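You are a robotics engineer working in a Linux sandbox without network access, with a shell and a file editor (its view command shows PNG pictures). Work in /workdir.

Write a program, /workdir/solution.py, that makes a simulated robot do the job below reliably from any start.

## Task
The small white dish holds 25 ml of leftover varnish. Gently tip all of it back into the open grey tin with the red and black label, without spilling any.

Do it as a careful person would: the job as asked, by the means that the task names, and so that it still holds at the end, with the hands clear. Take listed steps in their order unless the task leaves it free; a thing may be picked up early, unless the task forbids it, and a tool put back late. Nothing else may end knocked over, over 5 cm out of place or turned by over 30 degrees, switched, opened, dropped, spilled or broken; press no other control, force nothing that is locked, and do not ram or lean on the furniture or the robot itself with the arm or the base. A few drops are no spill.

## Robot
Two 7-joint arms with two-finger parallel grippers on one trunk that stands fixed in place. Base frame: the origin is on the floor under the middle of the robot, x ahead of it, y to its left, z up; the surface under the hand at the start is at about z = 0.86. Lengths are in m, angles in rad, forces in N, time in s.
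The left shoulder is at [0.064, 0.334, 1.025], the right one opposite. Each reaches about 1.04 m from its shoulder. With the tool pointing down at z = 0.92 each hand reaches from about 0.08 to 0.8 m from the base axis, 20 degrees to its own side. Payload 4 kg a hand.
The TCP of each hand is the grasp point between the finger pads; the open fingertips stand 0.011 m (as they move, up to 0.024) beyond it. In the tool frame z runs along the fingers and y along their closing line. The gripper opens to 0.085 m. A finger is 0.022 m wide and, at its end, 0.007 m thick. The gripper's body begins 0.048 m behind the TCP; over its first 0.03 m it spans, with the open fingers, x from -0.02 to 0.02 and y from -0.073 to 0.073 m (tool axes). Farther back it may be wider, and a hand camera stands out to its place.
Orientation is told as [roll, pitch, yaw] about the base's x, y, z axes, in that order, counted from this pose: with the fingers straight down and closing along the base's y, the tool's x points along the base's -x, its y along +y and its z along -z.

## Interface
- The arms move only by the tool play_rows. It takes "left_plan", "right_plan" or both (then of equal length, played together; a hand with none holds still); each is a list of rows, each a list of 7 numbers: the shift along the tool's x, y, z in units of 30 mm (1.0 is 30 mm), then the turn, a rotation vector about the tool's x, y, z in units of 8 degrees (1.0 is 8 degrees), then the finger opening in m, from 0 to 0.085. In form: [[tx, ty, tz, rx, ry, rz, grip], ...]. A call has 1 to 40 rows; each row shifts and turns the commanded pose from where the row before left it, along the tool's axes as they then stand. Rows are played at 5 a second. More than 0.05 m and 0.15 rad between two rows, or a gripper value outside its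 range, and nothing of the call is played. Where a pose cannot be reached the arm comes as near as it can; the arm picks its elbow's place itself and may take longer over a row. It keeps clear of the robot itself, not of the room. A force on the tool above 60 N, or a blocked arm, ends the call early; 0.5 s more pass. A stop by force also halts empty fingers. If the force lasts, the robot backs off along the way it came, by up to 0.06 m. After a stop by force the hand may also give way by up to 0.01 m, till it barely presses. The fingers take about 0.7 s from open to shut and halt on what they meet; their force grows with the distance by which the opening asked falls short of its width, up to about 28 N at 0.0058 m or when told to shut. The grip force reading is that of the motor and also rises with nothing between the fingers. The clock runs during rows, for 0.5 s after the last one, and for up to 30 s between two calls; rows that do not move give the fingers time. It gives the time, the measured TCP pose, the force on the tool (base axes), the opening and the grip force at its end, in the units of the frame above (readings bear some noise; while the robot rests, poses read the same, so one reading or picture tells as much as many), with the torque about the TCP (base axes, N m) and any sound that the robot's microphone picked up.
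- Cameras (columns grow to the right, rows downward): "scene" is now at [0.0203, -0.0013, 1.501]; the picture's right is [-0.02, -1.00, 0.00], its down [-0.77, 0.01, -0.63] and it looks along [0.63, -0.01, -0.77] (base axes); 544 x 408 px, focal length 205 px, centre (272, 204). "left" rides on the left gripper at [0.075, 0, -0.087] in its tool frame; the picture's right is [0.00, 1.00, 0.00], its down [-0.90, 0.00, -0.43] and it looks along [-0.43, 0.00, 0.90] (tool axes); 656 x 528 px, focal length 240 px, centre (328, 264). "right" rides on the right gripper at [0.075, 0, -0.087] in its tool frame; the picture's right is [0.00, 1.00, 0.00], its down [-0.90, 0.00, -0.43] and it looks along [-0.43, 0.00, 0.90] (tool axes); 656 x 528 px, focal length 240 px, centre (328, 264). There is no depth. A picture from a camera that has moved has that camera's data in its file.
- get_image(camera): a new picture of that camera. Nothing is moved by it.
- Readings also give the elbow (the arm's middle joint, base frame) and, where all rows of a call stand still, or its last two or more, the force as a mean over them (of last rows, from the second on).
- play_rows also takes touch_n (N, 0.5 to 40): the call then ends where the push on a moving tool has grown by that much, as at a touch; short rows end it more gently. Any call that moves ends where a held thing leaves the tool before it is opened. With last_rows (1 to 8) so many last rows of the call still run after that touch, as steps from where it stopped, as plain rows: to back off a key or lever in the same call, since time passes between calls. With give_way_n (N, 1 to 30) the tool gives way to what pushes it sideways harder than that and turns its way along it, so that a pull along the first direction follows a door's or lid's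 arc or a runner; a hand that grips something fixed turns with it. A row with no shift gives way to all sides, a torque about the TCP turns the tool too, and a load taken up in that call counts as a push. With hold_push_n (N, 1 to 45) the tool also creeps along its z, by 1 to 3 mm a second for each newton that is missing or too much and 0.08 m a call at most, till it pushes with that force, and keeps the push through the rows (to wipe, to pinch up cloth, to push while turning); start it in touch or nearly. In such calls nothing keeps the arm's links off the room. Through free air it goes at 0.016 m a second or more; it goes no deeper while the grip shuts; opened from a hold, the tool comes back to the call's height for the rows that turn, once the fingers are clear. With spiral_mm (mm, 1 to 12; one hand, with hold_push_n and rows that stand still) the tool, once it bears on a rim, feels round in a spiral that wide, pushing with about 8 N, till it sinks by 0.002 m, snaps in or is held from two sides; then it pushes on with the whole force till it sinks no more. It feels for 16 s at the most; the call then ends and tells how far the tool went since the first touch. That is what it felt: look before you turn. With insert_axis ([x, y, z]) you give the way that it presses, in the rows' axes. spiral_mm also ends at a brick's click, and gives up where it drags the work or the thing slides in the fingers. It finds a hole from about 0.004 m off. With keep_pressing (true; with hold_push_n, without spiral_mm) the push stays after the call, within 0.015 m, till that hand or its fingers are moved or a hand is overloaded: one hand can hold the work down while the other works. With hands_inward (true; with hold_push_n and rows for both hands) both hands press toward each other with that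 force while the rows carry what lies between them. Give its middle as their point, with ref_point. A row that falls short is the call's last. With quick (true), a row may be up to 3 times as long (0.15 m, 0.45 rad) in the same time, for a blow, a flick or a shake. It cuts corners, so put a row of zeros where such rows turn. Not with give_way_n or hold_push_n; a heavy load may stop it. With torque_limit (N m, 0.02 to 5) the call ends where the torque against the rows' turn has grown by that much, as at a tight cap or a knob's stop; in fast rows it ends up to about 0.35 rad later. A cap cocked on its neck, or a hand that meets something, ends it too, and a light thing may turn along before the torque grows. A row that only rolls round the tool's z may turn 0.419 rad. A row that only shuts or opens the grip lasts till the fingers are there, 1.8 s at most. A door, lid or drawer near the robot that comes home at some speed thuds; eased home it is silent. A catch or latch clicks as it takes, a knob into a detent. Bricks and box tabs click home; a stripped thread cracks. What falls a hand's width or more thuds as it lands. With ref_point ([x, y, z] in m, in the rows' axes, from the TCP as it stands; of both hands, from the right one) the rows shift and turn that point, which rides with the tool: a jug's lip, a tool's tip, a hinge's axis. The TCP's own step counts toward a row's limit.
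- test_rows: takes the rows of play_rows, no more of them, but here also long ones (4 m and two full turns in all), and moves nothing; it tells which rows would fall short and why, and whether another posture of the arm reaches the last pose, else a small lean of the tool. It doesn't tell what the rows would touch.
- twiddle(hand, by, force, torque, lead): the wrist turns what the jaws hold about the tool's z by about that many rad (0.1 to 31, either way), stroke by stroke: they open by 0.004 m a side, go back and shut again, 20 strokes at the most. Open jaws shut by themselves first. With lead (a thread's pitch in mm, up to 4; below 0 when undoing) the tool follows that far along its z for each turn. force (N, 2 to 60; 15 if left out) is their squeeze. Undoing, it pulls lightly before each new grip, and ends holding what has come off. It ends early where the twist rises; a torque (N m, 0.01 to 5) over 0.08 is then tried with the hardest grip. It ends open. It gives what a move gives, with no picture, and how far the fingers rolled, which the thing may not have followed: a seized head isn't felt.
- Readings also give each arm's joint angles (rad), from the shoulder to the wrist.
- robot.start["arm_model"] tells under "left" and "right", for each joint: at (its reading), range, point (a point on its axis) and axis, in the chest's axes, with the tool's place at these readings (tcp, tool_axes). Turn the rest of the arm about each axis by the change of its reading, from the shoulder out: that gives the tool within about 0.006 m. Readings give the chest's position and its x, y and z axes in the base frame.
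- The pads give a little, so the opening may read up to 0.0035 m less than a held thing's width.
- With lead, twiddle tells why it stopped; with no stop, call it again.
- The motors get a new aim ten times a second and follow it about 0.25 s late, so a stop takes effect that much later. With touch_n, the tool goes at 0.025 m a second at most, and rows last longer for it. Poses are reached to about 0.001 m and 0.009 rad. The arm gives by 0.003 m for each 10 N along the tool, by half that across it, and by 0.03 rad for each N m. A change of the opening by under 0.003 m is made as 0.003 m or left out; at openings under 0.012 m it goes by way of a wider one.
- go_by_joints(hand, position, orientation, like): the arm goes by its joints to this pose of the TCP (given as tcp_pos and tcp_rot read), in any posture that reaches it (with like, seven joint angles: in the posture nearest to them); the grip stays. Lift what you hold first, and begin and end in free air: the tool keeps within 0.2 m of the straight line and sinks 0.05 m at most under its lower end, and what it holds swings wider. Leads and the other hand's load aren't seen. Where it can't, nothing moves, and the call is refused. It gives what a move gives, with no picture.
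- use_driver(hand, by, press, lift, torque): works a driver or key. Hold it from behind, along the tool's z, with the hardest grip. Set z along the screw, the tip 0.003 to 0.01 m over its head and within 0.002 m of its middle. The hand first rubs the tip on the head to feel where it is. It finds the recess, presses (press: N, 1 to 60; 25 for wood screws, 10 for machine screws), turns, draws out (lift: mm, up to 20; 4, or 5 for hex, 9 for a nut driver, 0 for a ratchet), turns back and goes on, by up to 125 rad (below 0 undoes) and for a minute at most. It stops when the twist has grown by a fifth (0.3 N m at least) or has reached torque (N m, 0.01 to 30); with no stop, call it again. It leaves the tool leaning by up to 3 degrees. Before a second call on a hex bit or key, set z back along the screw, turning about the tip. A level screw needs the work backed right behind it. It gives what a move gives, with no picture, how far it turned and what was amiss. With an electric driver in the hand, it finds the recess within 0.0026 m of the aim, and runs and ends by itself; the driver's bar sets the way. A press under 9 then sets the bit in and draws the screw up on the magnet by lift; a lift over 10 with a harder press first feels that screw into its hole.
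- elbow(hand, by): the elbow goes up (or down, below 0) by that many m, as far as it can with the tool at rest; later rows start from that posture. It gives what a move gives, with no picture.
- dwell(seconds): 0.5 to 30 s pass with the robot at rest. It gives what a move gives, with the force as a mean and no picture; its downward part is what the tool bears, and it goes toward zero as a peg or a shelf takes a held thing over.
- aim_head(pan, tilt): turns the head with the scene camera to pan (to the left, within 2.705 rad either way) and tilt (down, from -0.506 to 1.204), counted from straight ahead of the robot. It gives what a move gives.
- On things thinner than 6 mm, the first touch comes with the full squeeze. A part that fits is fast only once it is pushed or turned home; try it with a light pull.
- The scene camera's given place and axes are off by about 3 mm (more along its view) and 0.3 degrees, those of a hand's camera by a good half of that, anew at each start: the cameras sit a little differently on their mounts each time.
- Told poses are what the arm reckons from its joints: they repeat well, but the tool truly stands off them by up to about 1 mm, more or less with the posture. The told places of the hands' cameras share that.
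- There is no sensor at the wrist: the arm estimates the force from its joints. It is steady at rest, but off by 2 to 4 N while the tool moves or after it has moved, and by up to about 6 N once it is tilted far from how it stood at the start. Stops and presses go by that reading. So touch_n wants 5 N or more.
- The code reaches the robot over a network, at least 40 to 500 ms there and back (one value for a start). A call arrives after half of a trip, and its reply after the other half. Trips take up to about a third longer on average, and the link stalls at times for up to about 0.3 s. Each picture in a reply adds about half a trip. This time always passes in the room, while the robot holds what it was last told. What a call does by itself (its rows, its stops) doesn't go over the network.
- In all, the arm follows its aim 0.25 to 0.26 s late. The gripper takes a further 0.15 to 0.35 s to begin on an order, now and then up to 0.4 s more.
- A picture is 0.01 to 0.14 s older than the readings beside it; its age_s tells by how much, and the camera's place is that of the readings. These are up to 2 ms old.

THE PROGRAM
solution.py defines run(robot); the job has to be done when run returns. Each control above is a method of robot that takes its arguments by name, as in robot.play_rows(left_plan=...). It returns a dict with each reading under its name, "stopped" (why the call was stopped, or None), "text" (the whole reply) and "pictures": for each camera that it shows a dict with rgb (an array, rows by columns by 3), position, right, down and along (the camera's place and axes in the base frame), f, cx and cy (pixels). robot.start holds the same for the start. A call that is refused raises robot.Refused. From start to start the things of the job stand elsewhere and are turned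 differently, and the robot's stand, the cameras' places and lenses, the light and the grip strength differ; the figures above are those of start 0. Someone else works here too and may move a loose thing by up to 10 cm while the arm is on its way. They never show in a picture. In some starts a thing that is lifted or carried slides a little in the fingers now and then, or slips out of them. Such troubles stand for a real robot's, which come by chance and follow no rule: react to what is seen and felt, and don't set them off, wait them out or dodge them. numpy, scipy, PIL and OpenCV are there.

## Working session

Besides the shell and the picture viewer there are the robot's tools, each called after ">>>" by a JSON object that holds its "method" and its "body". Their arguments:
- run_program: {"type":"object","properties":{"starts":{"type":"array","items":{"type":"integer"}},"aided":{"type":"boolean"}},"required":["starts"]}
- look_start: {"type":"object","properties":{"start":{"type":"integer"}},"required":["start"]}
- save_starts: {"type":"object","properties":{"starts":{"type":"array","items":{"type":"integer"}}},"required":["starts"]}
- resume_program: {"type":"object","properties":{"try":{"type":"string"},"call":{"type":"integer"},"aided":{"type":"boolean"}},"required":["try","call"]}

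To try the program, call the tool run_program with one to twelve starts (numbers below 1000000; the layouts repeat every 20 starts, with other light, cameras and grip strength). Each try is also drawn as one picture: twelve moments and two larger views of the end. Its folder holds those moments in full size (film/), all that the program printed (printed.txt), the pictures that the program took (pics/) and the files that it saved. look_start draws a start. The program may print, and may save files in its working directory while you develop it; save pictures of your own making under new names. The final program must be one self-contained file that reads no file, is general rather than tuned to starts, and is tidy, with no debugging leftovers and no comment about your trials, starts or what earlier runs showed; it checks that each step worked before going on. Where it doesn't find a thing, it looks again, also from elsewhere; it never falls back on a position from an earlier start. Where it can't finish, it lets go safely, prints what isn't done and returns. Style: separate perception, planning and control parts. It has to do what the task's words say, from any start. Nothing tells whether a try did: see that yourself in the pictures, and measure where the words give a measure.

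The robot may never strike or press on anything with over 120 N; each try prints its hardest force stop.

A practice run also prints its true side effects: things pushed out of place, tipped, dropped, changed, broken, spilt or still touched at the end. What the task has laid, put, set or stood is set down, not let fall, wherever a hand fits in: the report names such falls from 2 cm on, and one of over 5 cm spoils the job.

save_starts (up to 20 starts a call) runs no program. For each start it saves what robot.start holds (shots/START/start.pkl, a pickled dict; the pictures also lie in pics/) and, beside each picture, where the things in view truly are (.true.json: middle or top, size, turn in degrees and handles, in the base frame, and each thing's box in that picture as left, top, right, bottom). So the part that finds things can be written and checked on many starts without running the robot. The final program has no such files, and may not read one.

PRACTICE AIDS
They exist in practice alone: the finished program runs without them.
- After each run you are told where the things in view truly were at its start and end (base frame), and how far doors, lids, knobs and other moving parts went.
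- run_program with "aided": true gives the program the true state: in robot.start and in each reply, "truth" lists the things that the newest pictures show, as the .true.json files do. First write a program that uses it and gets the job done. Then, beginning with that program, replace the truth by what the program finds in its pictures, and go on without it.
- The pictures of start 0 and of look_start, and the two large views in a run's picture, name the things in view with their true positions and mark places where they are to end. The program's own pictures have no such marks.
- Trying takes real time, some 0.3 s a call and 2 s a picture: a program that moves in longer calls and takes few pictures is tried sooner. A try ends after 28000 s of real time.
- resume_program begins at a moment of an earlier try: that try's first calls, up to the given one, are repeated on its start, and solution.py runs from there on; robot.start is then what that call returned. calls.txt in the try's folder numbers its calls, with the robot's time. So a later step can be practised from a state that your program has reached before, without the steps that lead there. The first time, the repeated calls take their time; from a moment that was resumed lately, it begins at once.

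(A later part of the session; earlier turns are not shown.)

View /workdir/pics/a.png

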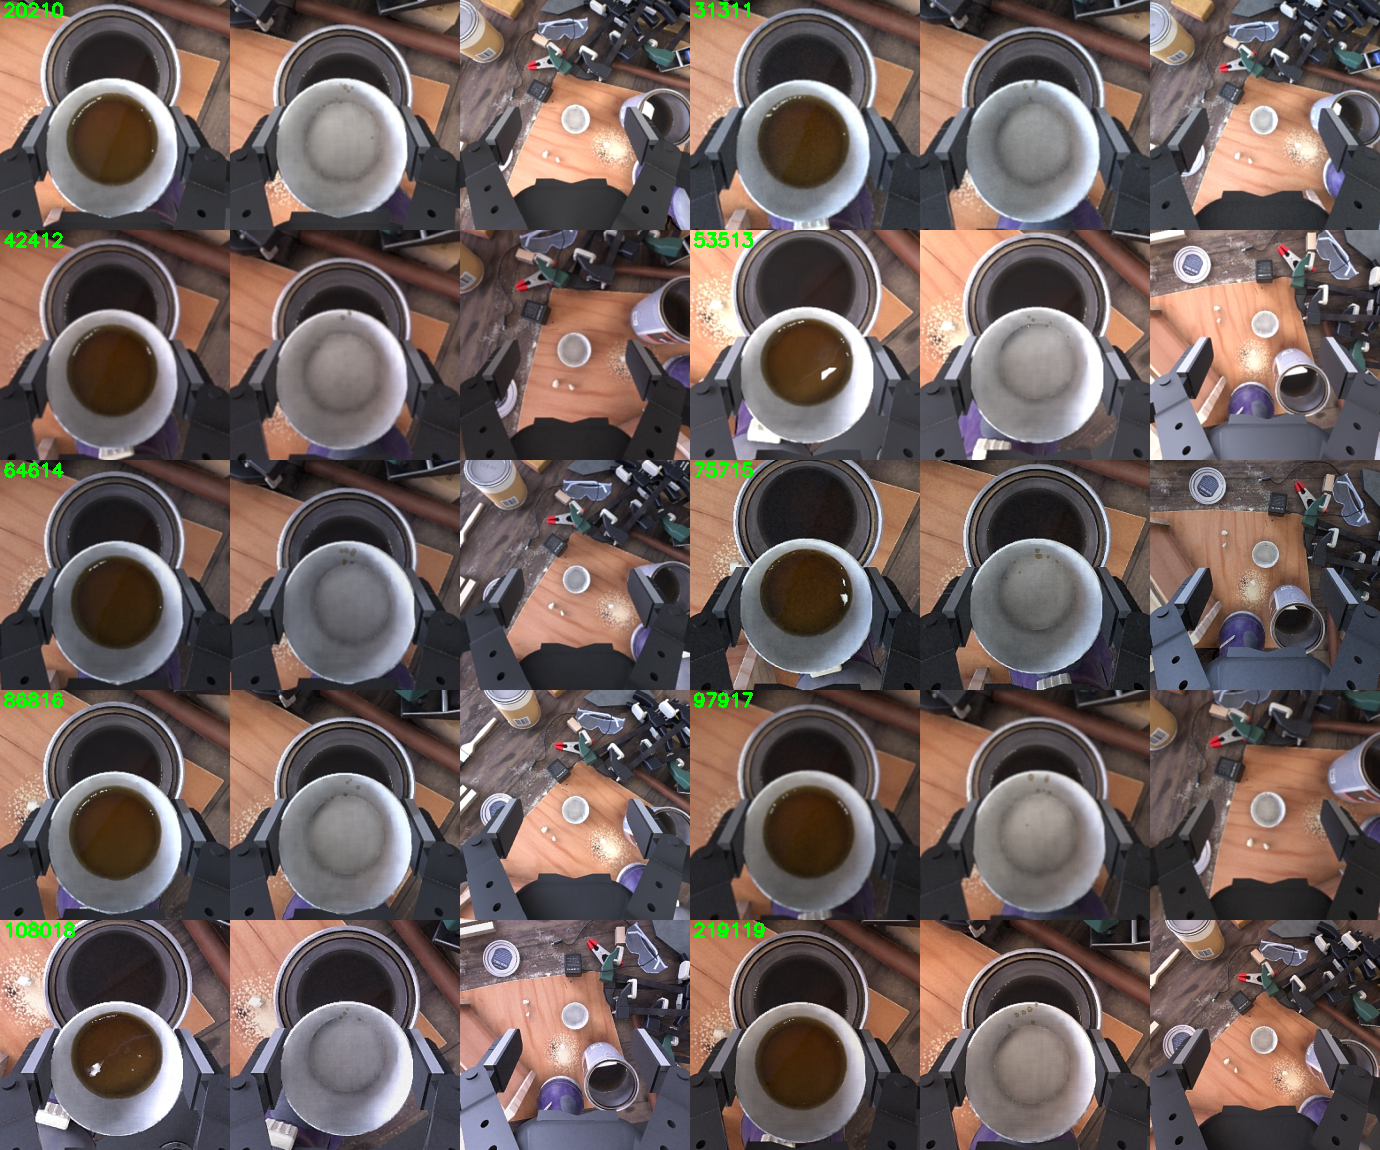

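```bash
cd /workdir && md5sum solution.py dev/clean_v1.py && wc -l solution.py && ls runs | tail -12 && ls runs/027_start20210 runs/027_start20210/pics && cat runs/027_start20210/printed.txt && cat runs/027_start20210/calls.txt | head -30
```

```text
c2f23251ebc8292dd9a76d3125fa1a2b  solution.py
c2f23251ebc8292dd9a76d3125fa1a2b  dev/clean_v1.py
863 solution.py
026_start7806
026_start8907
027_start108018
027_start20210
027_start219119
027_start31311
027_start42412
027_start53513
027_start64614
027_start75715
027_start86816
027_start97917
runs/027_start20210:
calls.txt
film
film.png
pics
printed.txt
solution.py

runs/027_start20210/pics:
000_left.json
000_left.png
000_right.json
000_right.png
000_scene.json
000_scene.png
005_right.json
005_right.png
008_right.json
008_right.png
010_right.json
010_right.png
012_right.json
012_right.png
014_right.json
014_right.png
017_right.json
017_right.png
019_right.json
019_right.png
021_right.json
021_right.png
024_right.json
024_right.png
027_right.json
027_right.png
030_right.json
030_right.png
032_right.json
032_right.png
034_right.json
034_right.png
037_right.json
037_right.png
039_right.json
039_right.png
041_right.json
041_right.png
043_right.json
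043_right.png
046_right.json
046_right.png
048_right.json
048_right.png
052_right.json
052_right.png
055_right.json
055_right.png
057_right.json
057_right.png
061_right.json
061_right.png
064_right.json
064_right.png
069_right.json
069_right.png
078_right.json
078_right.png
089_right.json
089_right.png
Trouble: dish and tin were not both seen from above.
Done: the varnish is in the tin and the dish stands in its place.
1 3.4 s play_rows
2 13.3 s go_by_joints
3 17.0 s play_rows
4 17.1 s get_image
5 18.6 s play_rows
6 18.8 s get_image
7 20.3 s play_rows
8 20.4 s get_image
9 21.9 s play_rows
10 22.1 s get_image
11 23.6 s play_rows
12 23.7 s get_image
13 25.2 s play_rows
14 25.4 s get_image
15 26.9 s play_rows
16 27.0 s get_image
17 28.6 s play_rows
18 28.7 s get_image
19 30.2 s play_rows
20 30.3 s get_image
21 32.9 s go_by_joints
22 33.9 s play_rows
23 34.0 s get_image
24 35.6 s play_rows
25 35.8 s get_image
26 37.3 s play_rows
27 37.4 s get_image
28 39.1 s play_rows
29 39.2 s get_image
30 40.7 s play_rows
```

```bash
cd /workdir && cat solution.py | sed -n 1,470p
```

```text
"""Tip the varnish from the small white dish back into the open tin.

The right hand surveys the bench with its camera, takes the dish across its rim
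with leaning fingers, tips it about its lip over the middle of the tin and sets
it back. Parts: geometry, perception, planning, control and the job's steps.
Lengths are in m and angles in rad; axes are the base's unless said otherwise.
"""
import copy
from dataclasses import dataclass, replace

import cv2
import numpy as np
from scipy import ndimage
from scipy.optimize import least_squares
from scipy.spatial.transform import Rotation

# ------------------------------------------------------------------ geometry

UP = np.array([0.0, 0.0, 1.0])
TOOL_DOWN = np.diag([-1.0, 1.0, -1.0])
RIGHT_SHOULDER = np.array([0.064, -0.334, 1.025])
BENCH_Z = 0.86
OPEN, SHUT = 0.085, 0.0


@dataclass(frozen=True)
class Vessel:
    """A round open vessel whose rim shows from above as a light ring, `band` wide."""
    name: str
    radius: float
    height: float
    band: float
    dark_inside: bool


DISH = Vessel("dish", radius=0.034, height=0.031, band=0.005, dark_inside=False)
TIN = Vessel("tin", radius=0.0545, height=0.120, band=0.004, dark_inside=True)
DISH_FOOT_RADIUS = 0.024


@dataclass(frozen=True)
class Pose:
    """A frame: its origin and its axes as columns."""
    p: np.ndarray
    R: np.ndarray

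    def __matmul__(self, inner):
        return Pose(self.place(inner.p), self.R @ inner.R)

    def inverse(self):
        return Pose(-self.p @ self.R, self.R.T)

    def place(self, points):
        return points @ self.R.T + self.p

    def shifted(self, by):
        return Pose(self.p + by, self.R)

    def at_height(self, z):
        return self.shifted((z - self.p[2]) * UP)

    def turn_to(self, other):
        """The rotation vector, in own axes, that leads to the other frame."""
        return Rotation.from_matrix(self.R.T @ other.R).as_rotvec()

    def gap_to(self, other):
        """The distance and the angle to the other frame."""
        return np.linalg.norm(other.p - self.p), np.linalg.norm(self.turn_to(other))

    def toward(self, other, share):
        return Pose(self.p + share * (other.p - self.p), self.R @ turned(share * self.turn_to(other)))


def turned(rotation_vector):
    return Rotation.from_rotvec(rotation_vector).as_matrix()


def unit(vector):
    return vector / np.linalg.norm(vector)


def heading(azimuth):
    """Level unit vectors at these azimuths."""
    azimuth = np.asarray(azimuth, float)
    return np.stack([np.cos(azimuth), np.sin(azimuth), np.zeros_like(azimuth)], -1)


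def circle(count):
    return heading(np.arange(count) * 2 * np.pi / count)


def level_distance(points, place):
    return np.linalg.norm(points[..., :2] - place[:2], axis=-1)


def level_grid(middle, reach, cell, z):
    ticks = np.arange(-reach, reach + cell / 2, cell)
    x, y = np.meshgrid(middle[0] + ticks, middle[1] + ticks, indexing="ij")
    return np.stack([x, y, np.full_like(x, z)], -1)


# ---------------------------------------------------------------- perception

class View:
    """A picture from a hand's camera, with its geometry and the part that the hand leaves clear."""

    def __init__(self, picture, holding=False):
        self.rgb = np.asarray(picture["rgb"], np.float32)
        self.position = np.asarray(picture["position"], float)
        self.axes = np.array([picture[key] for key in ("right", "down", "along")], float)
        self.f = picture["f"]
        self.centre = np.array([picture["cx"], picture["cy"]]) - 0.5
        # High on white and on bare metal, low on wood, varnish and dark things.
        self.paleness = self.rgb[..., 2] - 0.5 * self.rgb[..., 0]
        rows, columns = np.indices(self.paleness.shape)
        down, side = (rows - self.centre[1]) / self.f, np.abs(columns - self.centre[0]) / self.f
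        if holding:
            clear = down < np.minimum(1.5 * side ** 2 - 0.05, 0.09)
        else:
            clear = (down < 0.11) | ((side < 0.33) & (down < 0.62))
        self.clear = clear.astype(np.float32)

    def within_grip(self, frame):
        """The same picture told in the frame of a thing between the fingers."""
        view = copy.copy(self)
        view.position, view.axes = frame.inverse().place(self.position), self.axes @ frame.R
        view.clear = np.ones_like(self.clear)
        return view

    def sample(self, image, points):
        """The image's values where an array of points (rows, columns, 3) shows."""
        local = (points - self.position) @ self.axes.T
        pixels = (self.centre + self.f * local[..., :2] / np.maximum(local[..., 2:], 1e-3)).astype(np.float32)
        return cv2.remap(image, pixels[..., 0], pixels[..., 1], cv2.INTER_LINEAR)

    def sees(self, points):
        return self.sample(self.clear, points) > 0.99


def ring_evidence(view, vessel, grid):
    """How well the vessel's light ring fits round each grid point, and how much of that ring is in view."""
    cell, size = grid[1, 0, 0] - grid[0, 0, 0], len(grid)
    margin = int((vessel.radius + vessel.band) / cell) + 2
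    wide = level_grid(grid.mean(axis=(0, 1)), (size - 1 + 2 * margin) * cell / 2, cell, grid[0, 0, 2])
    pale, seen = view.sample(cv2.GaussianBlur(view.paleness, (0, 0), 0.8), wide), view.sees(wide)

    def at(image, offset):
        i, j = margin + np.round(offset[:2] / cell).astype(int)
        return image[i:i + size, j:j + size]

    spokes = circle(32)
    fit, share = np.zeros((2, size, size), np.float32)
    for spoke in spokes:
        outside = spoke * (vessel.radius + vessel.band)
        ground = at(pale, outside)
        if vessel.dark_inside:
            ground = np.maximum(ground, at(pale, spoke * (vessel.radius - 1.8 * vessel.band)))
        valid = at(seen, outside) & at(seen, spoke * (vessel.radius - vessel.band))
        fit += valid * np.clip((at(pale, spoke * (vessel.radius - vessel.band / 2)) - ground) / 40, -0.5, 1)
        share += valid
    return fit / len(spokes), share / len(spokes)


def rim_candidates(views, vessel, middle, reach, heights):
    """The likeliest few places of the middle of the vessel's rim."""
    grids = np.array([level_grid(middle, reach, 0.002, z) for z in heights])
    scores = np.zeros(grids.shape[:3])
    for score, grid in zip(scores, grids):
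        fit, share = np.sum([ring_evidence(view, vessel, grid) for view in views], axis=0)
        score[:] = fit / np.maximum(share, 0.5 * len(views))
    places = []
    while len(places) < 3 and scores.max() > 0.2:
        places.append(grids.reshape(-1, 3)[scores.argmax()])
        scores[level_distance(grids, places[-1]) < vessel.radius] = 0
    return places


def outline_points(view, centre, radius, window):
    """On each spoke in view, the point near the circle where it darkens most outward, and whether it is an edge."""
    spokes = circle(90)
    pixel = np.linalg.norm(centre - view.position) / view.f
    radii = radius + np.arange(-window - 2 * pixel, window + 2 * pixel, pixel / 4)
    points = centre + spokes[:, None] * radii[None, :, None]
    fall = -ndimage.gaussian_filter1d(view.sample(view.paleness, points), 3.0, axis=1, order=1, mode="nearest")
    fall[:, np.abs(radii - radius) > window] = 0
    seen = view.sees(points).all(axis=1)
    return points[np.arange(len(spokes)), fall.argmax(axis=1)][seen], fall.max(axis=1)[seen] > 0.8


def fit_rim(views, vessel, guess):
    """The middle of the level circle that fits the rim's outer edge in all views, or None if little confirms it.

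    With one view the known radius gives the distance; with several the parallax does.
    """
    centre, radius = guess, vessel.radius
    for window in (0.006, 0.003, 0.002):
        found = [outline_points(view, centre, radius, window) for view in views]
        origins = np.concatenate([np.tile(view.position, (edge.sum(), 1)) for view, (_, edge) in zip(views, found)])
        rays = np.concatenate([points[edge] for points, edge in found]) - origins
        if len(rays) < 30:
            return None

        def misses(x):
            on_plane = origins + rays * ((x[2] - origins[:, 2]) / rays[:, 2])[:, None]
            return (level_distance(on_plane, x) / x[3] - 1) * vessel.radius

        fit = least_squares(lambda x: np.append(misses(x), x[3] - vessel.radius), [*centre, radius],
                            loss="soft_l1", f_scale=0.0005, x_scale=0.001)
        centre, radius = fit.x[:3], fit.x[3]
        if np.linalg.norm(centre - guess) > 0.025:
            return None
    support = np.sum(np.abs(misses(fit.x)) < 0.0015) / sum(len(edge) for _, edge in found)
    return centre if support > 0.7 and abs(radius - vessel.radius) < 0.003 else None


def find_rim(views, vessel, middle, reach, heights):
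    """The middle of the vessel's rim, within reach of the given middle and near one of the heights, or None."""
    for guess in rim_candidates(views, vessel, middle, reach, heights):
        rim = fit_rim(views, vessel, guess)
        if rim is not None:
            return rim
    return None


def find_on_bench(views, vessel, middle, reach):
    return find_rim(views, vessel, middle, reach, BENCH_Z + vessel.height + np.array([-0.01, 0.0, 0.01, 0.02]))


def find_again(view, vessel, rim, reach):
    """Where a rim that was seen before is now, at the same height, or None."""
    seen = find_rim([view], vessel, rim, reach, [rim[2]])
    if seen is None or abs(seen[2] - rim[2]) > 0.02:
        return None
    ray = seen - view.position
    return view.position + ray * (rim[2] - view.position[2]) / ray[2]


def dish_offset(view, frame):
    """How far the held dish's rim is from where the frame has it, in the frame's axes, or None."""
    return find_rim([view.within_grip(frame)], DISH, np.zeros(3), 0.02, np.arange(-0.02, 0.011, 0.005))


def varnish_share(view, frame):
    """The share of a level dish's floor under varnish: beside the white wall that is dark or, where thin, yellow."""
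    view = view.within_grip(frame)

    def colours(radii, z):
        return view.sample(view.rgb, radii[:, None, None] * circle(72) + z * UP).reshape(-1, 3) + 1

    wall = colours(np.linspace(0.88, 0.95, 4) * DISH.radius, 0.0)
    floor = colours(np.sqrt(np.linspace(0.01, 1, 30)) * DISH_FOOT_RADIUS, -0.8 * DISH.height)
    red, _, blue = (floor / np.median(wall, axis=0)).T
    return np.mean((blue < 0.35) | ((blue < 0.7) & (blue < 0.8 * red)))


def stereo_points(first, second, lowest, highest):
    """Surface points between two heights, from two pictures taken side by side."""
    baseline = np.linalg.norm(second.position - first.position)
    right = (second.position - first.position) / baseline
    along = unit(right * right[2] - UP)
    ticks = np.arange(-320, 320) / first.f
    rays = along + ticks[None, :, None] * right + ticks[:, None, None] * np.cross(along, right)
    images, seen = [], []
    for view in (first, second):
        seen.append(view.sees(view.position + rays))
        brightened = 255 * (view.sample(view.rgb, view.position + rays) / 255) ** 0.7
        images.append(cv2.GaussianBlur(brightened, (0, 0), 0.7).astype(np.uint8))
    least, most = first.f * baseline / (first.position[2] - np.array([lowest, highest]))
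    matcher = cv2.StereoSGBM_create(int(least), 16 * int(np.ceil((most - least) / 16)), 5, P1=500, P2=3000,
                                    disp12MaxDiff=1, uniquenessRatio=10, speckleWindowSize=60, speckleRange=1,
                                    mode=cv2.STEREO_SGBM_MODE_HH)
    disparity = matcher.compute(*images) / 16.0
    rows, columns = np.nonzero((disparity >= least) & seen[0])
    shift = disparity[rows, columns]
    in_both = seen[1][rows, np.maximum(np.round(columns - shift).astype(int), 0)]
    return (first.position + rays[rows, columns] * (first.f * baseline / shift)[:, None])[in_both]


@dataclass(frozen=True)
class Relief:
    """The height of whatever stands on the bench, over a level grid."""
    grid: np.ndarray
    heights: np.ndarray

    CELL, REACH, LOWEST, HIGHEST = 0.004, 0.36, BENCH_Z - 0.02, BENCH_Z + 0.24

    @classmethod
    def from_views(cls, views, middle):
        """Keeps the surface points on which three pairs of pictures agree; unseen places count as their neighbours."""
        grid = level_grid(middle, cls.REACH, cls.CELL, cls.LOWEST)
        shape = (*grid.shape[:2], round((cls.HIGHEST - cls.LOWEST) / cls.CELL))
        votes, hits = np.zeros((2, *shape), np.uint8)
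        pairs = [(a, b) for k, a in enumerate(views) for b in views[:k]
                 if 0.03 < np.linalg.norm(a.position - b.position) < 0.11]
        for pair in pairs:
            index = np.round((stereo_points(*pair, cls.LOWEST, cls.HIGHEST) - grid[0, 0]) / cls.CELL).astype(int)
            filled = np.zeros(shape, bool)
            filled[tuple(index[np.all((index >= 0) & (index < shape), axis=1)].T)] = True
            votes += ndimage.maximum_filter(filled, (1, 1, 3))
            hits += filled
        solid = (hits >= 2) & (votes >= 3)
        patches, _ = ndimage.label(solid, np.ones((3, 3, 3)))
        solid &= np.bincount(patches.ravel())[patches] >= 20
        heights = cls.LOWEST + cls.CELL * (solid * np.arange(shape[2])).max(axis=2)
        nearest = ndimage.distance_transform_edt(~solid.any(axis=2), return_distances=False, return_indices=True)
        # Matching by windows makes everything a little wider than it is.
        return cls(grid, ndimage.minimum_filter(heights[tuple(nearest)], 3))


@dataclass(frozen=True)
class Scene:
    """The middles of the two rims, and what stands round them."""
    dish: np.ndarray
    tin: np.ndarray
    relief: Relief


# ------------------------------------------------------------------ planning
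#
# Moves are planned for the dish's frame: the origin in the middle of the rim, z out of the
# opening, x toward the lip that pours. A grip is the tool's pose in that frame.

LEANS = np.radians([24, 30, 36, 42])
READY_TILT, FULL_TILT, UTMOST_TILT = np.radians([10, 102, 114])
GRIP_DEPTH = 0.005      # of the TCP beyond the rim's middle, along the fingers
POUR_GAP = 0.02         # between the tin's rim and the lowest part of dish or fingers
ROOMY, TIGHT = 0.025, 0.004
WRIST_STOP = np.radians(-130)
LOOK_HEIGHT, LOOK_LEAN = BENCH_Z + 0.315, np.radians(10)


def box_points(x, y, z):
    ticks = [np.linspace(low, high, int(np.ceil((high - low) / 0.012)) + 1) for low, high in (x, y, z)]
    return np.stack(np.meshgrid(*ticks), -1).reshape(-1, 3)


def mirrored(points):
    return np.concatenate([points, points * [1, -1, 1]])


def tube_points(radius, z):
    return np.concatenate([radius * circle(20) + height * UP for height in np.arange(*z, 0.015)])


FINGER_POINTS = mirrored(box_points((-0.011, 0.011), (0.034, 0.042), (-0.02, 0.018)))
HAND_POINTS = np.concatenate([
    FINGER_POINTS,                                                          # fingertips on the dish
    FINGER_POINTS + np.sign(FINGER_POINTS) * [0, 0.009, 0] - 0.007 * UP,    # open fingertips
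    mirrored(box_points((-0.02, 0.02), (0.034, 0.073), (-0.10, -0.02))),    # finger links
    tube_points(0.04, (-0.205, -0.095)),                                    # gripper body
    tube_points(0.05, (-0.37, -0.21)),                                      # wrist
    box_points((0.065, 0.10), (-0.015, 0.015), (-0.115, -0.082)),           # camera
    box_points((0.04, 0.082), (-0.047, 0.047), (-0.167, -0.138)),           # wrist housing
])
DISH_POINTS = np.concatenate([DISH.radius * circle(24), DISH_FOOT_RADIUS * circle(24) - DISH.height * UP])


def grip_with(lean):
    """Fingers across the rim, leaning toward the lip, so that the hand stays above the dish when that is tipped."""
    axes = turned([0, -lean, 0]) @ np.diag([1.0, -1.0, -1.0])
    return Pose(GRIP_DEPTH * axes[:, 2], axes)


def standing(rim, azimuth):
    return Pose(rim, turned(azimuth * UP))


def tipped(tin, azimuth, tilt, grip):
    """The dish with its lip over the tin's middle, as low as dish and fingers allow."""
    axes = turned(azimuth * UP) @ turned([0, tilt, 0])
    from_lip = Pose(-DISH.radius * axes[:, 0], axes)
    lowest = from_lip.place(np.concatenate([DISH_POINTS, grip.place(FINGER_POINTS)]))[:, 2].min()
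    return from_lip.shifted(tin + (POUR_GAP - lowest) * UP)


class Room:
    """Distances to everything that rises above the surface under the dish, the dish itself left out."""

    def __init__(self, scene):
        relief, self.cell = scene.relief, Relief.CELL
        to_dish, to_tin = level_distance(relief.grid, scene.dish), level_distance(relief.grid, scene.tin)
        ground = np.median(relief.heights[np.abs(to_dish - DISH.radius - 0.035) < 0.01])
        heights = np.where(relief.heights > ground + 0.006, relief.heights, -np.inf)
        heights[(to_dish < DISH.radius + 0.025) & (heights < scene.dish[2] + 0.015)] = -np.inf
        heights[to_tin < TIN.radius] = scene.tin[2]
        self.corner = relief.grid[0, 0]
        levels = np.arange(Relief.LOWEST, Relief.HIGHEST + 2 * ROOMY, self.cell)
        self.distances = self.cell * ndimage.distance_transform_edt(levels > heights[..., None] + 1e-6)
        self.top = heights[np.minimum(to_dish, to_tin) < 0.16].max()

    def clearance(self, tool_poses):
        points = np.concatenate([pose.place(HAND_POINTS) for pose in tool_poses])
        index = (points - self.corner) / self.cell
        return ndimage.map_coordinates(self.distances, index.T, order=1, cval=ROOMY).min(initial=ROOMY)

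    def carry_height(self):
        """The height of the dish's rim at which its foot passes over everything near."""
        return self.top + ROOMY + DISH.height


@dataclass(frozen=True)
class Plan:
    lean: float
    take_azimuth: float
    pour_azimuth: float


def way_to_dish(scene, room, azimuth, grip):
    """Tool poses from the carrying height down to the grip."""
    dish = standing(scene.dish, azimuth)
    return [dish.at_height(z) @ grip for z in np.linspace(room.carry_height(), scene.dish[2], 10)]


def way_of_pour(scene, azimuth, grip, tilt):
    return [tipped(scene.tin, azimuth, step, grip) @ grip for step in np.linspace(0, tilt, 10)]


def pouring_tilts(start, end):
    """One tilt a row. A thin trickle clings to the dish, so the turn never halts and quickens as the dish empties."""
    shares = np.linspace(0, 1, 37)[1:]
    return start + (end - start) * (shares + shares ** 2) / 2


def pour_choices(scene, room, grip):
    """(worth, azimuth) of the pours that have room. Tipping is easiest across the line from the shoulder."""
    outward = scene.tin - RIGHT_SHOULDER
    across = np.arctan2(outward[1], outward[0]) - np.pi / 2
    choices = []
    for side, cost in ((across, 0.0), (across + np.pi, 0.008)):
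        for off in np.radians(np.arange(-40, 41, 10)):
            usual = room.clearance(way_of_pour(scene, side + off, grip, FULL_TILT))
            utmost = room.clearance(way_of_pour(scene, side + off, grip, UTMOST_TILT))
            if usual > TIGHT:
                choices.append((usual + 0.3 * utmost - cost - 0.015 * off ** 2, side + off))
    return choices


def ranked_plans(scene, room):
    """All ways to take and tip the dish that have room: the roomiest with the least turn between them first."""
    ranked = []
    for lean in LEANS:
        grip = grip_with(lean)
        pours = pour_choices(scene, room, grip)
        for take in np.radians(np.arange(-110, 181, 10)):
            clearance = room.clearance(way_to_dish(scene, room, take, grip))
            if clearance > TIGHT:
                ranked += [(1.5 * clearance + worth - 0.004 * abs(take - pour), Plan(lean, take, pour))
                           for worth, pour in pours]
    return [plan for _, plan in sorted(ranked, key=lambda entry: -entry[0])]


def azimuth_of(tool):
    """Where the camera's side of the hand faces, told within the one turn that the wrist can make."""
    return (np.arctan2(tool.R[0, 1], -tool.R[1, 1]) - WRIST_STOP) % (2 * np.pi) + WRIST_STOP


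def way_between(start, goal, shares):
    """Tool poses on the straight way; the hand turns about the vertical, so a held dish stays level."""
    turn = (azimuth_of(goal) - azimuth_of(start)) * UP
    unturned = Pose(goal.p, turned(-turn) @ goal.R)
    poses = [start.toward(unturned, share) for share in shares]
    return [Pose(pose.p, turned(share * turn) @ pose.R) for pose, share in zip(poses, shares)]


def look_pose(x, y):
    """The hand with its camera on the far side, looking down on the bench at this place."""
    return standing(np.array([x - 0.06, y, LOOK_HEIGHT]), 0.0) @ grip_with(LOOK_LEAN)


def survey_poses(middle):
```

```bash
cd /workdir && cat solution.py | sed -n 470,870p
```

```text
def survey_poses(middle):
    """A grid of viewpoints over the middle, in an order that winds through it."""
    return [look_pose(middle[0] + x, middle[1] + y * side)
            for x, side in ((-0.07, 1), (0.0, -1), (0.07, 1)) for y in (-0.075, 0.0, 0.075)]


# ------------------------------------------------------------------- control

class Trouble(Exception):
    """A step did not work out."""


@dataclass(frozen=True)
class Pace:
    """The longest shift and turn of one row."""
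    shift: float
    turn: float


BRISK, STEADY = Pace(0.04, 0.13), Pace(0.014, 0.06)
GENTLE, CREEPING = Pace(0.005, 0.03), Pace(0.003, 0.02)


def eased(count):
    """Shares of a way, one a row, that start and end softly."""
    return (1 - np.cos(np.linspace(0, np.pi, count + 1)[1:])) / 2


class Arm:
    """Moves one arm from pose to pose and keeps its latest readings."""

    ROW_SHIFT, ROW_TURN, MOST_ROWS = 0.03, np.radians(8), 40

    def __init__(self, robot, side):
        self.robot, self.side, self.opening = robot, side, OPEN
        self.note(robot.start)

    def note(self, reply):
        axes = Rotation.from_euler("xyz", reply[f"{self.side}_tcp_rot"]).as_matrix() @ TOOL_DOWN
        self.pose = Pose(np.array(reply[f"{self.side}_tcp_pos"], float), axes)
        self.gap = reply[f"{self.side}_finger_gap"]
        return reply

    def rows_through(self, poses):
        rows = []
        for before, after in zip([self.pose] + poses, poses):
            shift, turn = before.inverse().place(after.p), before.turn_to(after)
            rows.append([*(shift / self.ROW_SHIFT), *(turn / self.ROW_TURN), self.opening])
        return {f"{self.side}_plan": np.array(rows).tolist()}

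    def reaches(self, goals):
        """Whether the arm could go through these poses, one after the other."""
        poses = []
        for start, goal in zip([self.pose] + goals, goals):
            count = 1 + int(abs(azimuth_of(goal) - azimuth_of(start)) / 0.8)
            poses += way_between(start, goal, np.arange(1, count + 1) / count)
        return "fall short" not in self.robot.test_rows(**self.rows_through(poses))["text"]

    def is_at(self, goal):
        distance, angle = self.pose.gap_to(goal)
        return distance < 0.008 and angle < 0.06

    def follow(self, poses, **options):
        """Goes through the poses, one a row. Returns why it was stopped, or None."""
        return self.note(self.robot.play_rows(**self.rows_through(poses), **options))["stopped"]

    def glide(self, goal, pace, **options):
        """Goes toward the goal as far as it can, in soft legs. Returns why it was stopped, or None."""
        start = self.pose
        samples = way_between(start, goal, np.linspace(0, 1, 9))
        distance, angle = np.sum([a.gap_to(b) for a, b in zip(samples, samples[1:])], axis=0)
        count = 2 + int(np.pi / 2 * max(distance / pace.shift, angle / pace.turn))
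        legs = int(np.ceil(count / self.MOST_ROWS))
        for leg in range(legs):
            poses = way_between(start, goal, (leg + eased(int(np.ceil(count / legs)))) / legs)
            stopped = self.follow(poses, **options)
            if stopped or not self.is_at(poses[-1]):
                break
        return stopped

    def move(self, goal, pace, exact=True, **options):
        stopped = self.glide(goal, pace, **options)
        if stopped:
            raise Trouble(f"the {self.side} arm was stopped ({stopped})")
        if exact and not self.is_at(goal):
            raise Trouble(f"the {self.side} arm fell short of its aim")

    def take_posture(self, goal, postures):
        """Goes to the goal by the joints, in the first of these postures that there is a way to; else straight."""
        orientation = Rotation.from_matrix(goal.R @ TOOL_DOWN).as_euler("xyz").tolist()
        for posture in postures:
            try:
                self.note(self.robot.go_by_joints(hand=self.side, position=goal.p.tolist(), orientation=orientation,
                                                  like=posture))
            except self.robot.Refused:
                continue
            if self.is_at(goal):
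                return
        self.move(goal, BRISK, exact=False)

    def set_fingers(self, opening):
        self.opening = opening
        self.follow([self.pose])

    def holds(self):
        return self.opening == SHUT and self.gap > 0.01

    def wait(self, seconds):
        self.note(self.robot.dwell(seconds=seconds))

    def look(self):
        picture = self.robot.get_image(camera=self.side)["pictures"][self.side]
        return View(picture, holding=self.opening == SHUT)

    def look_from(self, pose):
        self.move(pose, BRISK, exact=False)
        return self.look()


# ------------------------------------------------------------------- the job

ATTEMPTS = 6
LEFT_REST = Pose(np.array([0.42, 0.38, 1.25]), turned(0.7 * UP) @ TOOL_DOWN)
WORK_POSTURES = ([0.0, 0.4, -0.4, 1.2, 0.2, 1.7, -0.5], [-0.8, 0.6, -1.4, 1.2, 0.5, 1.7, -0.5])
SEARCH_SPOTS = [(x, y) for y in (-0.15, -0.38, 0.05) for x in (0.45, 0.6)]
GUARD_N, SET_DOWN_N = 8, 6
MOVED = 0.015           # a thing that is farther than this from where it was seen has been moved
SLID = 0.009            # a full dish that has slid farther than this in the fingers is taken anew
DROPS_SHARE = 0.15      # varnish on less of the dish's floor than this is only drops


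class Job:
    def __init__(self, robot):
        self.left, self.arm = Arm(robot, "left"), Arm(robot, "right")
        self.first_views = [View(robot.start["pictures"][side]) for side in ("right", "left")]
        self.middle = None      # between dish and tin, as last seen
        self.scene = self.room = self.plan = None
        self.grip = None        # as planned, later as seen
        self.first_grip = None  # as seen before the lift
        self.emptied = self.lost_hold = False

    def attempt(self):
        self.make_ready()
        self.survey()
        self.choose_plan()
        self.reach_for_dish()
        self.lift_dish()
        self.aim_at_tin()
        self.empty_dish()

    # Finding the things

    def make_ready(self):
        """Takes the left hand out of the way and gives the right arm a posture in which it can pour."""
        if self.left.pose.gap_to(LEFT_REST)[0] > 0.05:
            self.left.move(LEFT_REST, BRISK, exact=False)
        if self.plan is None:
            self.arm.take_posture(look_pose(*SEARCH_SPOTS[0]), WORK_POSTURES)

    def search_views(self):
        """Pictures of the bench: the unused first ones, then new ones from spot after spot."""
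        while self.first_views:
            yield self.first_views.pop()
        for spot in SEARCH_SPOTS:
            yield self.arm.look_from(look_pose(*spot))

    def search(self):
        """The place midway between dish and tin."""
        rims = {DISH: None, TIN: None}
        for view in self.search_views():
            for vessel, rim in rims.items():
                if rim is None:
                    rims[vessel] = find_on_bench([view], vessel, view.position, 0.4)
            missing = [vessel.name for vessel, rim in rims.items() if rim is None]
            if not missing:
                self.first_views = []
                return (rims[DISH] + rims[TIN]) / 2
        raise Trouble("found no " + " and no ".join(missing))

    def survey(self):
        """Measures both rims and their surroundings. Where that fails, the next survey begins with a search."""
        middle = self.search() if self.middle is None else self.middle
        views = [self.arm.look_from(pose) for pose in survey_poses(middle)]
        dish, tin = (find_on_bench(views, vessel, middle, 0.26) for vessel in (DISH, TIN))
        if dish is None or tin is None:
            self.middle = None
            raise Trouble("dish and tin were not both seen from above")
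        self.middle = (dish + tin) / 2
        self.scene = Scene(dish, tin, Relief.from_views(views, middle))
        self.room = Room(self.scene)

    def choose_plan(self):
        """The best plan that the arm can follow."""
        bad_takes, bad_pours = set(), set()
        for plan in ranked_plans(self.scene, self.room):
            take, pour = (plan.lean, plan.take_azimuth), (plan.lean, plan.pour_azimuth)
            if take in bad_takes or pour in bad_pours:
                continue
            grip = grip_with(plan.lean)
            to_dish = way_to_dish(self.scene, self.room, plan.take_azimuth, grip)
            taking = [to_dish[0], to_dish[-1], to_dish[0]]
            if self.arm.reaches(taking + way_of_pour(self.scene, plan.pour_azimuth, grip, UTMOST_TILT)):
                self.plan, self.grip = plan, grip
                return
            if self.arm.reaches(taking):
                bad_pours.add(pour)
            else:
                bad_takes.add(take)
        raise Trouble("found no way to take and tip the dish")

    # Taking the dish

    def at_dish(self, z):
        return standing(self.scene.dish, self.plan.take_azimuth).at_height(z) @ self.grip

    def check_places(self):
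        """Looks whether dish and tin still stand as surveyed, and refines the place of the dish."""
        view = self.arm.look()
        dish, tin = find_again(view, DISH, self.scene.dish, 0.03), find_again(view, TIN, self.scene.tin, 0.12)
        if dish is None or level_distance(dish, self.scene.dish) > MOVED:
            raise Trouble("the dish is no longer where it was")
        if tin is not None and level_distance(tin, self.scene.tin) > MOVED:
            raise Trouble("the tin is no longer where it was")
        self.scene = replace(self.scene, dish=dish)

    def reach_for_dish(self):
        """Lowers the open fingers round the dish."""
        self.arm.move(self.at_dish(self.room.carry_height()), BRISK)
        for height in (0.06, 0.0):
            self.check_places()
            self.arm.move(self.at_dish(self.scene.dish[2] + height), STEADY, touch_n=GUARD_N)
        self.see_grip()
        if level_distance(self.grip.p, grip_with(self.plan.lean).p) > 0.007:
            raise Trouble("the dish is not between the fingers")
        self.first_grip = self.grip

    def dish_frame(self):
        return self.arm.pose @ self.grip.inverse()

    def see_grip(self):
        """Notes where the dish lies in the hand. Returns the picture."""
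        view = self.arm.look()
        offset = dish_offset(view, self.dish_frame())
        if offset is None:
            raise Trouble("the dish was not seen between the fingers")
        self.grip = self.grip.shifted(-offset)
        return view

    def check_grip(self):
        view = self.see_grip()
        if self.grip.gap_to(self.first_grip)[0] > SLID:
            raise Trouble("the dish has slid in the fingers")
        return view

    def check_hold(self):
        if not self.arm.holds():
            raise Trouble("the dish has left the fingers")

    def carry(self, goal, pace):
        self.arm.move(goal, pace)
        self.check_hold()

    def lift_dish(self):
        self.arm.set_fingers(SHUT)
        if abs(self.arm.gap - 2 * DISH.radius) > 0.008:
            raise Trouble("the fingers did not shut across the dish")
        self.carry(self.arm.pose.shifted(0.02 * UP), GENTLE)
        self.check_grip()
        self.carry(self.at_dish(self.room.carry_height()), STEADY)
        self.check_grip()

    # Pouring

    def over_tin(self, tilt):
        return tipped(self.scene.tin, self.plan.pour_azimuth, tilt, self.grip) @ self.grip

    def tilt(self):
        return np.arccos(min(self.dish_frame().R[2, 2], 1))

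    def tip_through(self, tilts):
        """Turns the dish about its lip, which stays over the tin's middle."""
        stopped = self.arm.follow([self.over_tin(tilt) for tilt in tilts])
        self.check_hold()
        if stopped:
            raise Trouble(f"tipping was stopped ({stopped})")

    def tip_to(self, goal):
        start = self.tilt()
        if abs(goal - start) > 0.05:
            self.tip_through(start + (goal - start) * eased(8 + int(abs(goal - start) / 0.065)))

    def go_over_tin(self):
        self.carry(self.over_tin(0).at_height(self.arm.pose.p[2]), STEADY)
        self.carry(self.over_tin(0), STEADY)
        self.tip_to(READY_TILT)

    def rise_level(self):
        self.tip_to(0)
        self.carry(self.arm.pose.at_height(self.at_dish(self.room.carry_height()).p[2]), STEADY)

    def sees_tin(self):
        """Whether the tin stands as surveyed; if so its place is refined."""
        tin = find_again(self.check_grip(), TIN, self.scene.tin, 0.03)
        if tin is None or level_distance(tin, self.scene.tin) > MOVED:
            return False
        self.scene = replace(self.scene, tin=tin)
        return True

    def aim_at_tin(self):
        """Brings the lip over the tin and makes sure that the tin is there, if need be from farther back."""
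        self.go_over_tin()
        if not self.sees_tin():
            self.rise_level()
            self.carry(self.arm.pose.shifted(-0.06 * heading(self.plan.pour_azimuth)), STEADY)
            if not self.sees_tin():
                raise Trouble("the tin is no longer where it was")
            self.go_over_tin()
        self.carry(self.over_tin(READY_TILT), GENTLE)

    def empty_dish(self):
        """Pours, lets the dish drain and looks into it; if varnish is left, once more, steeper and longer."""
        for tilt, seconds in ((FULL_TILT, 6), (UTMOST_TILT, 12)):
            self.tip_through(pouring_tilts(self.tilt(), tilt))
            self.arm.wait(seconds)
            self.tip_to(0)
            view = self.see_grip()
            self.emptied = varnish_share(view, self.dish_frame()) < DROPS_SHARE
            if self.emptied:
                return
        raise Trouble("varnish is left in the dish")

    # Ending

    def carry_back(self):
        if level_distance(self.dish_frame().p, self.scene.dish) > 0.02:
            self.rise_level()
            self.carry(self.at_dish(self.room.carry_height()), STEADY)

    def set_down(self):
        """Lowers the dish until it is borne, and only then opens the fingers."""
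        standing_z = self.at_dish(self.scene.dish[2]).p[2]
        if self.arm.pose.p[2] > standing_z + 0.03:
            self.arm.glide(self.arm.pose.at_height(standing_z + 0.025), STEADY, touch_n=GUARD_N)
        for _ in range(3):
            self.arm.glide(self.arm.pose.at_height(standing_z - 0.015), CREEPING, touch_n=SET_DOWN_N)
            if self.arm.pose.p[2] < standing_z + 0.012:
                break
        if self.arm.holds():
            self.arm.set_fingers(OPEN)

    def withdraw(self):
        if self.arm.pose.p[2] < LOOK_HEIGHT - 0.05:
            self.arm.move(self.arm.pose.shifted(0.03 * UP), GENTLE)
            self.arm.move(self.arm.pose.at_height(LOOK_HEIGHT), BRISK, exact=False)
        if self.arm.opening == SHUT:
            self.lost_hold = True
            self.arm.set_fingers(OPEN)

    def let_go(self):
        """Puts back what is held and takes the open hand up."""
        try:
            if self.arm.holds():
                self.carry_back()
        finally:
            if self.arm.holds():
                self.set_down()
            self.withdraw()

    def check_end(self):
        if not self.emptied:
            raise Trouble("the varnish was not seen to go back into the tin")
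        if self.lost_hold:
            raise Trouble("the fingers lost the dish on the way, so varnish may be spilt")
        place = self.scene.dish
        if (find_again(self.arm.look(), DISH, place, 0.03) is None
                and find_again(self.arm.look_from(look_pose(*place[:2])), DISH, place, 0.03) is None):
            raise Trouble("the dish is emptied, but was not seen to stand in its place again")


def run(robot):
    job = Job(robot)
    for _ in range(ATTEMPTS):
        for step in (job.attempt, job.let_go):
            try:
                step()
            except (Trouble, robot.Refused) as trouble:
                print(f"Trouble: {trouble}.")
        if job.emptied:
            break
    try:
        job.check_end()
        print("Done: the varnish is in the tin and the dish stands in its place.")
    except (Trouble, robot.Refused) as trouble:
        print(f"Not done: {trouble}.")
```

```bash
cd /workdir && python3 -c "
import cv2, numpy as np, glob
d='runs/027_start20210/pics/'
names=['000_scene','000_left','000_right','005_right','008_right','010_right','012_right','014_right','017_right','019_right','021_right','024_right']
ims=[]
for n in names:
    im=cv2.resize(cv2.imread(d+n+'.png'),(440,354))
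    cv2.putText(im,n,(4,18),0,0.6,(0,255,0),2)
    ims.append(im)
cv2.imwrite('pics/b.png',np.vstack([np.hstack(ims[i:i+3]) for i in range(0,12,3)]))
"; cat runs/027_start20210/calls.txt | sed -n 30,100p
```

```text
30 40.7 s play_rows
31 40.9 s get_image
32 42.4 s play_rows
33 42.5 s get_image
34 44.0 s play_rows
35 44.2 s get_image
36 45.7 s play_rows
37 45.8 s get_image
38 47.3 s play_rows
39 47.5 s get_image
40 49.0 s play_rows
41 49.1 s get_image
42 54.1 s test_rows
43 58.1 s play_rows
44 58.3 s get_image
45 64.2 s play_rows
46 64.3 s get_image
47 67.7 s play_rows
48 67.8 s get_image
49 69.9 s play_rows
50 72.1 s play_rows
51 72.2 s get_image
52 77.0 s play_rows
53 77.1 s get_image
54 82.0 s play_rows
55 83.9 s play_rows
56 86.5 s play_rows
57 86.7 s get_image
58 88.0 s play_rows
59 95.8 s play_rows
60 102.5 s dwell
61 110.1 s play_rows
62 110.2 s get_image
63 112.2 s play_rows
64 117.0 s play_rows
65 124.4 s play_rows
66 128.2 s play_rows
67 129.4 s play_rows
68 132.2 s play_rows
69 137.3 s play_rows
70 137.4 s get_image
```

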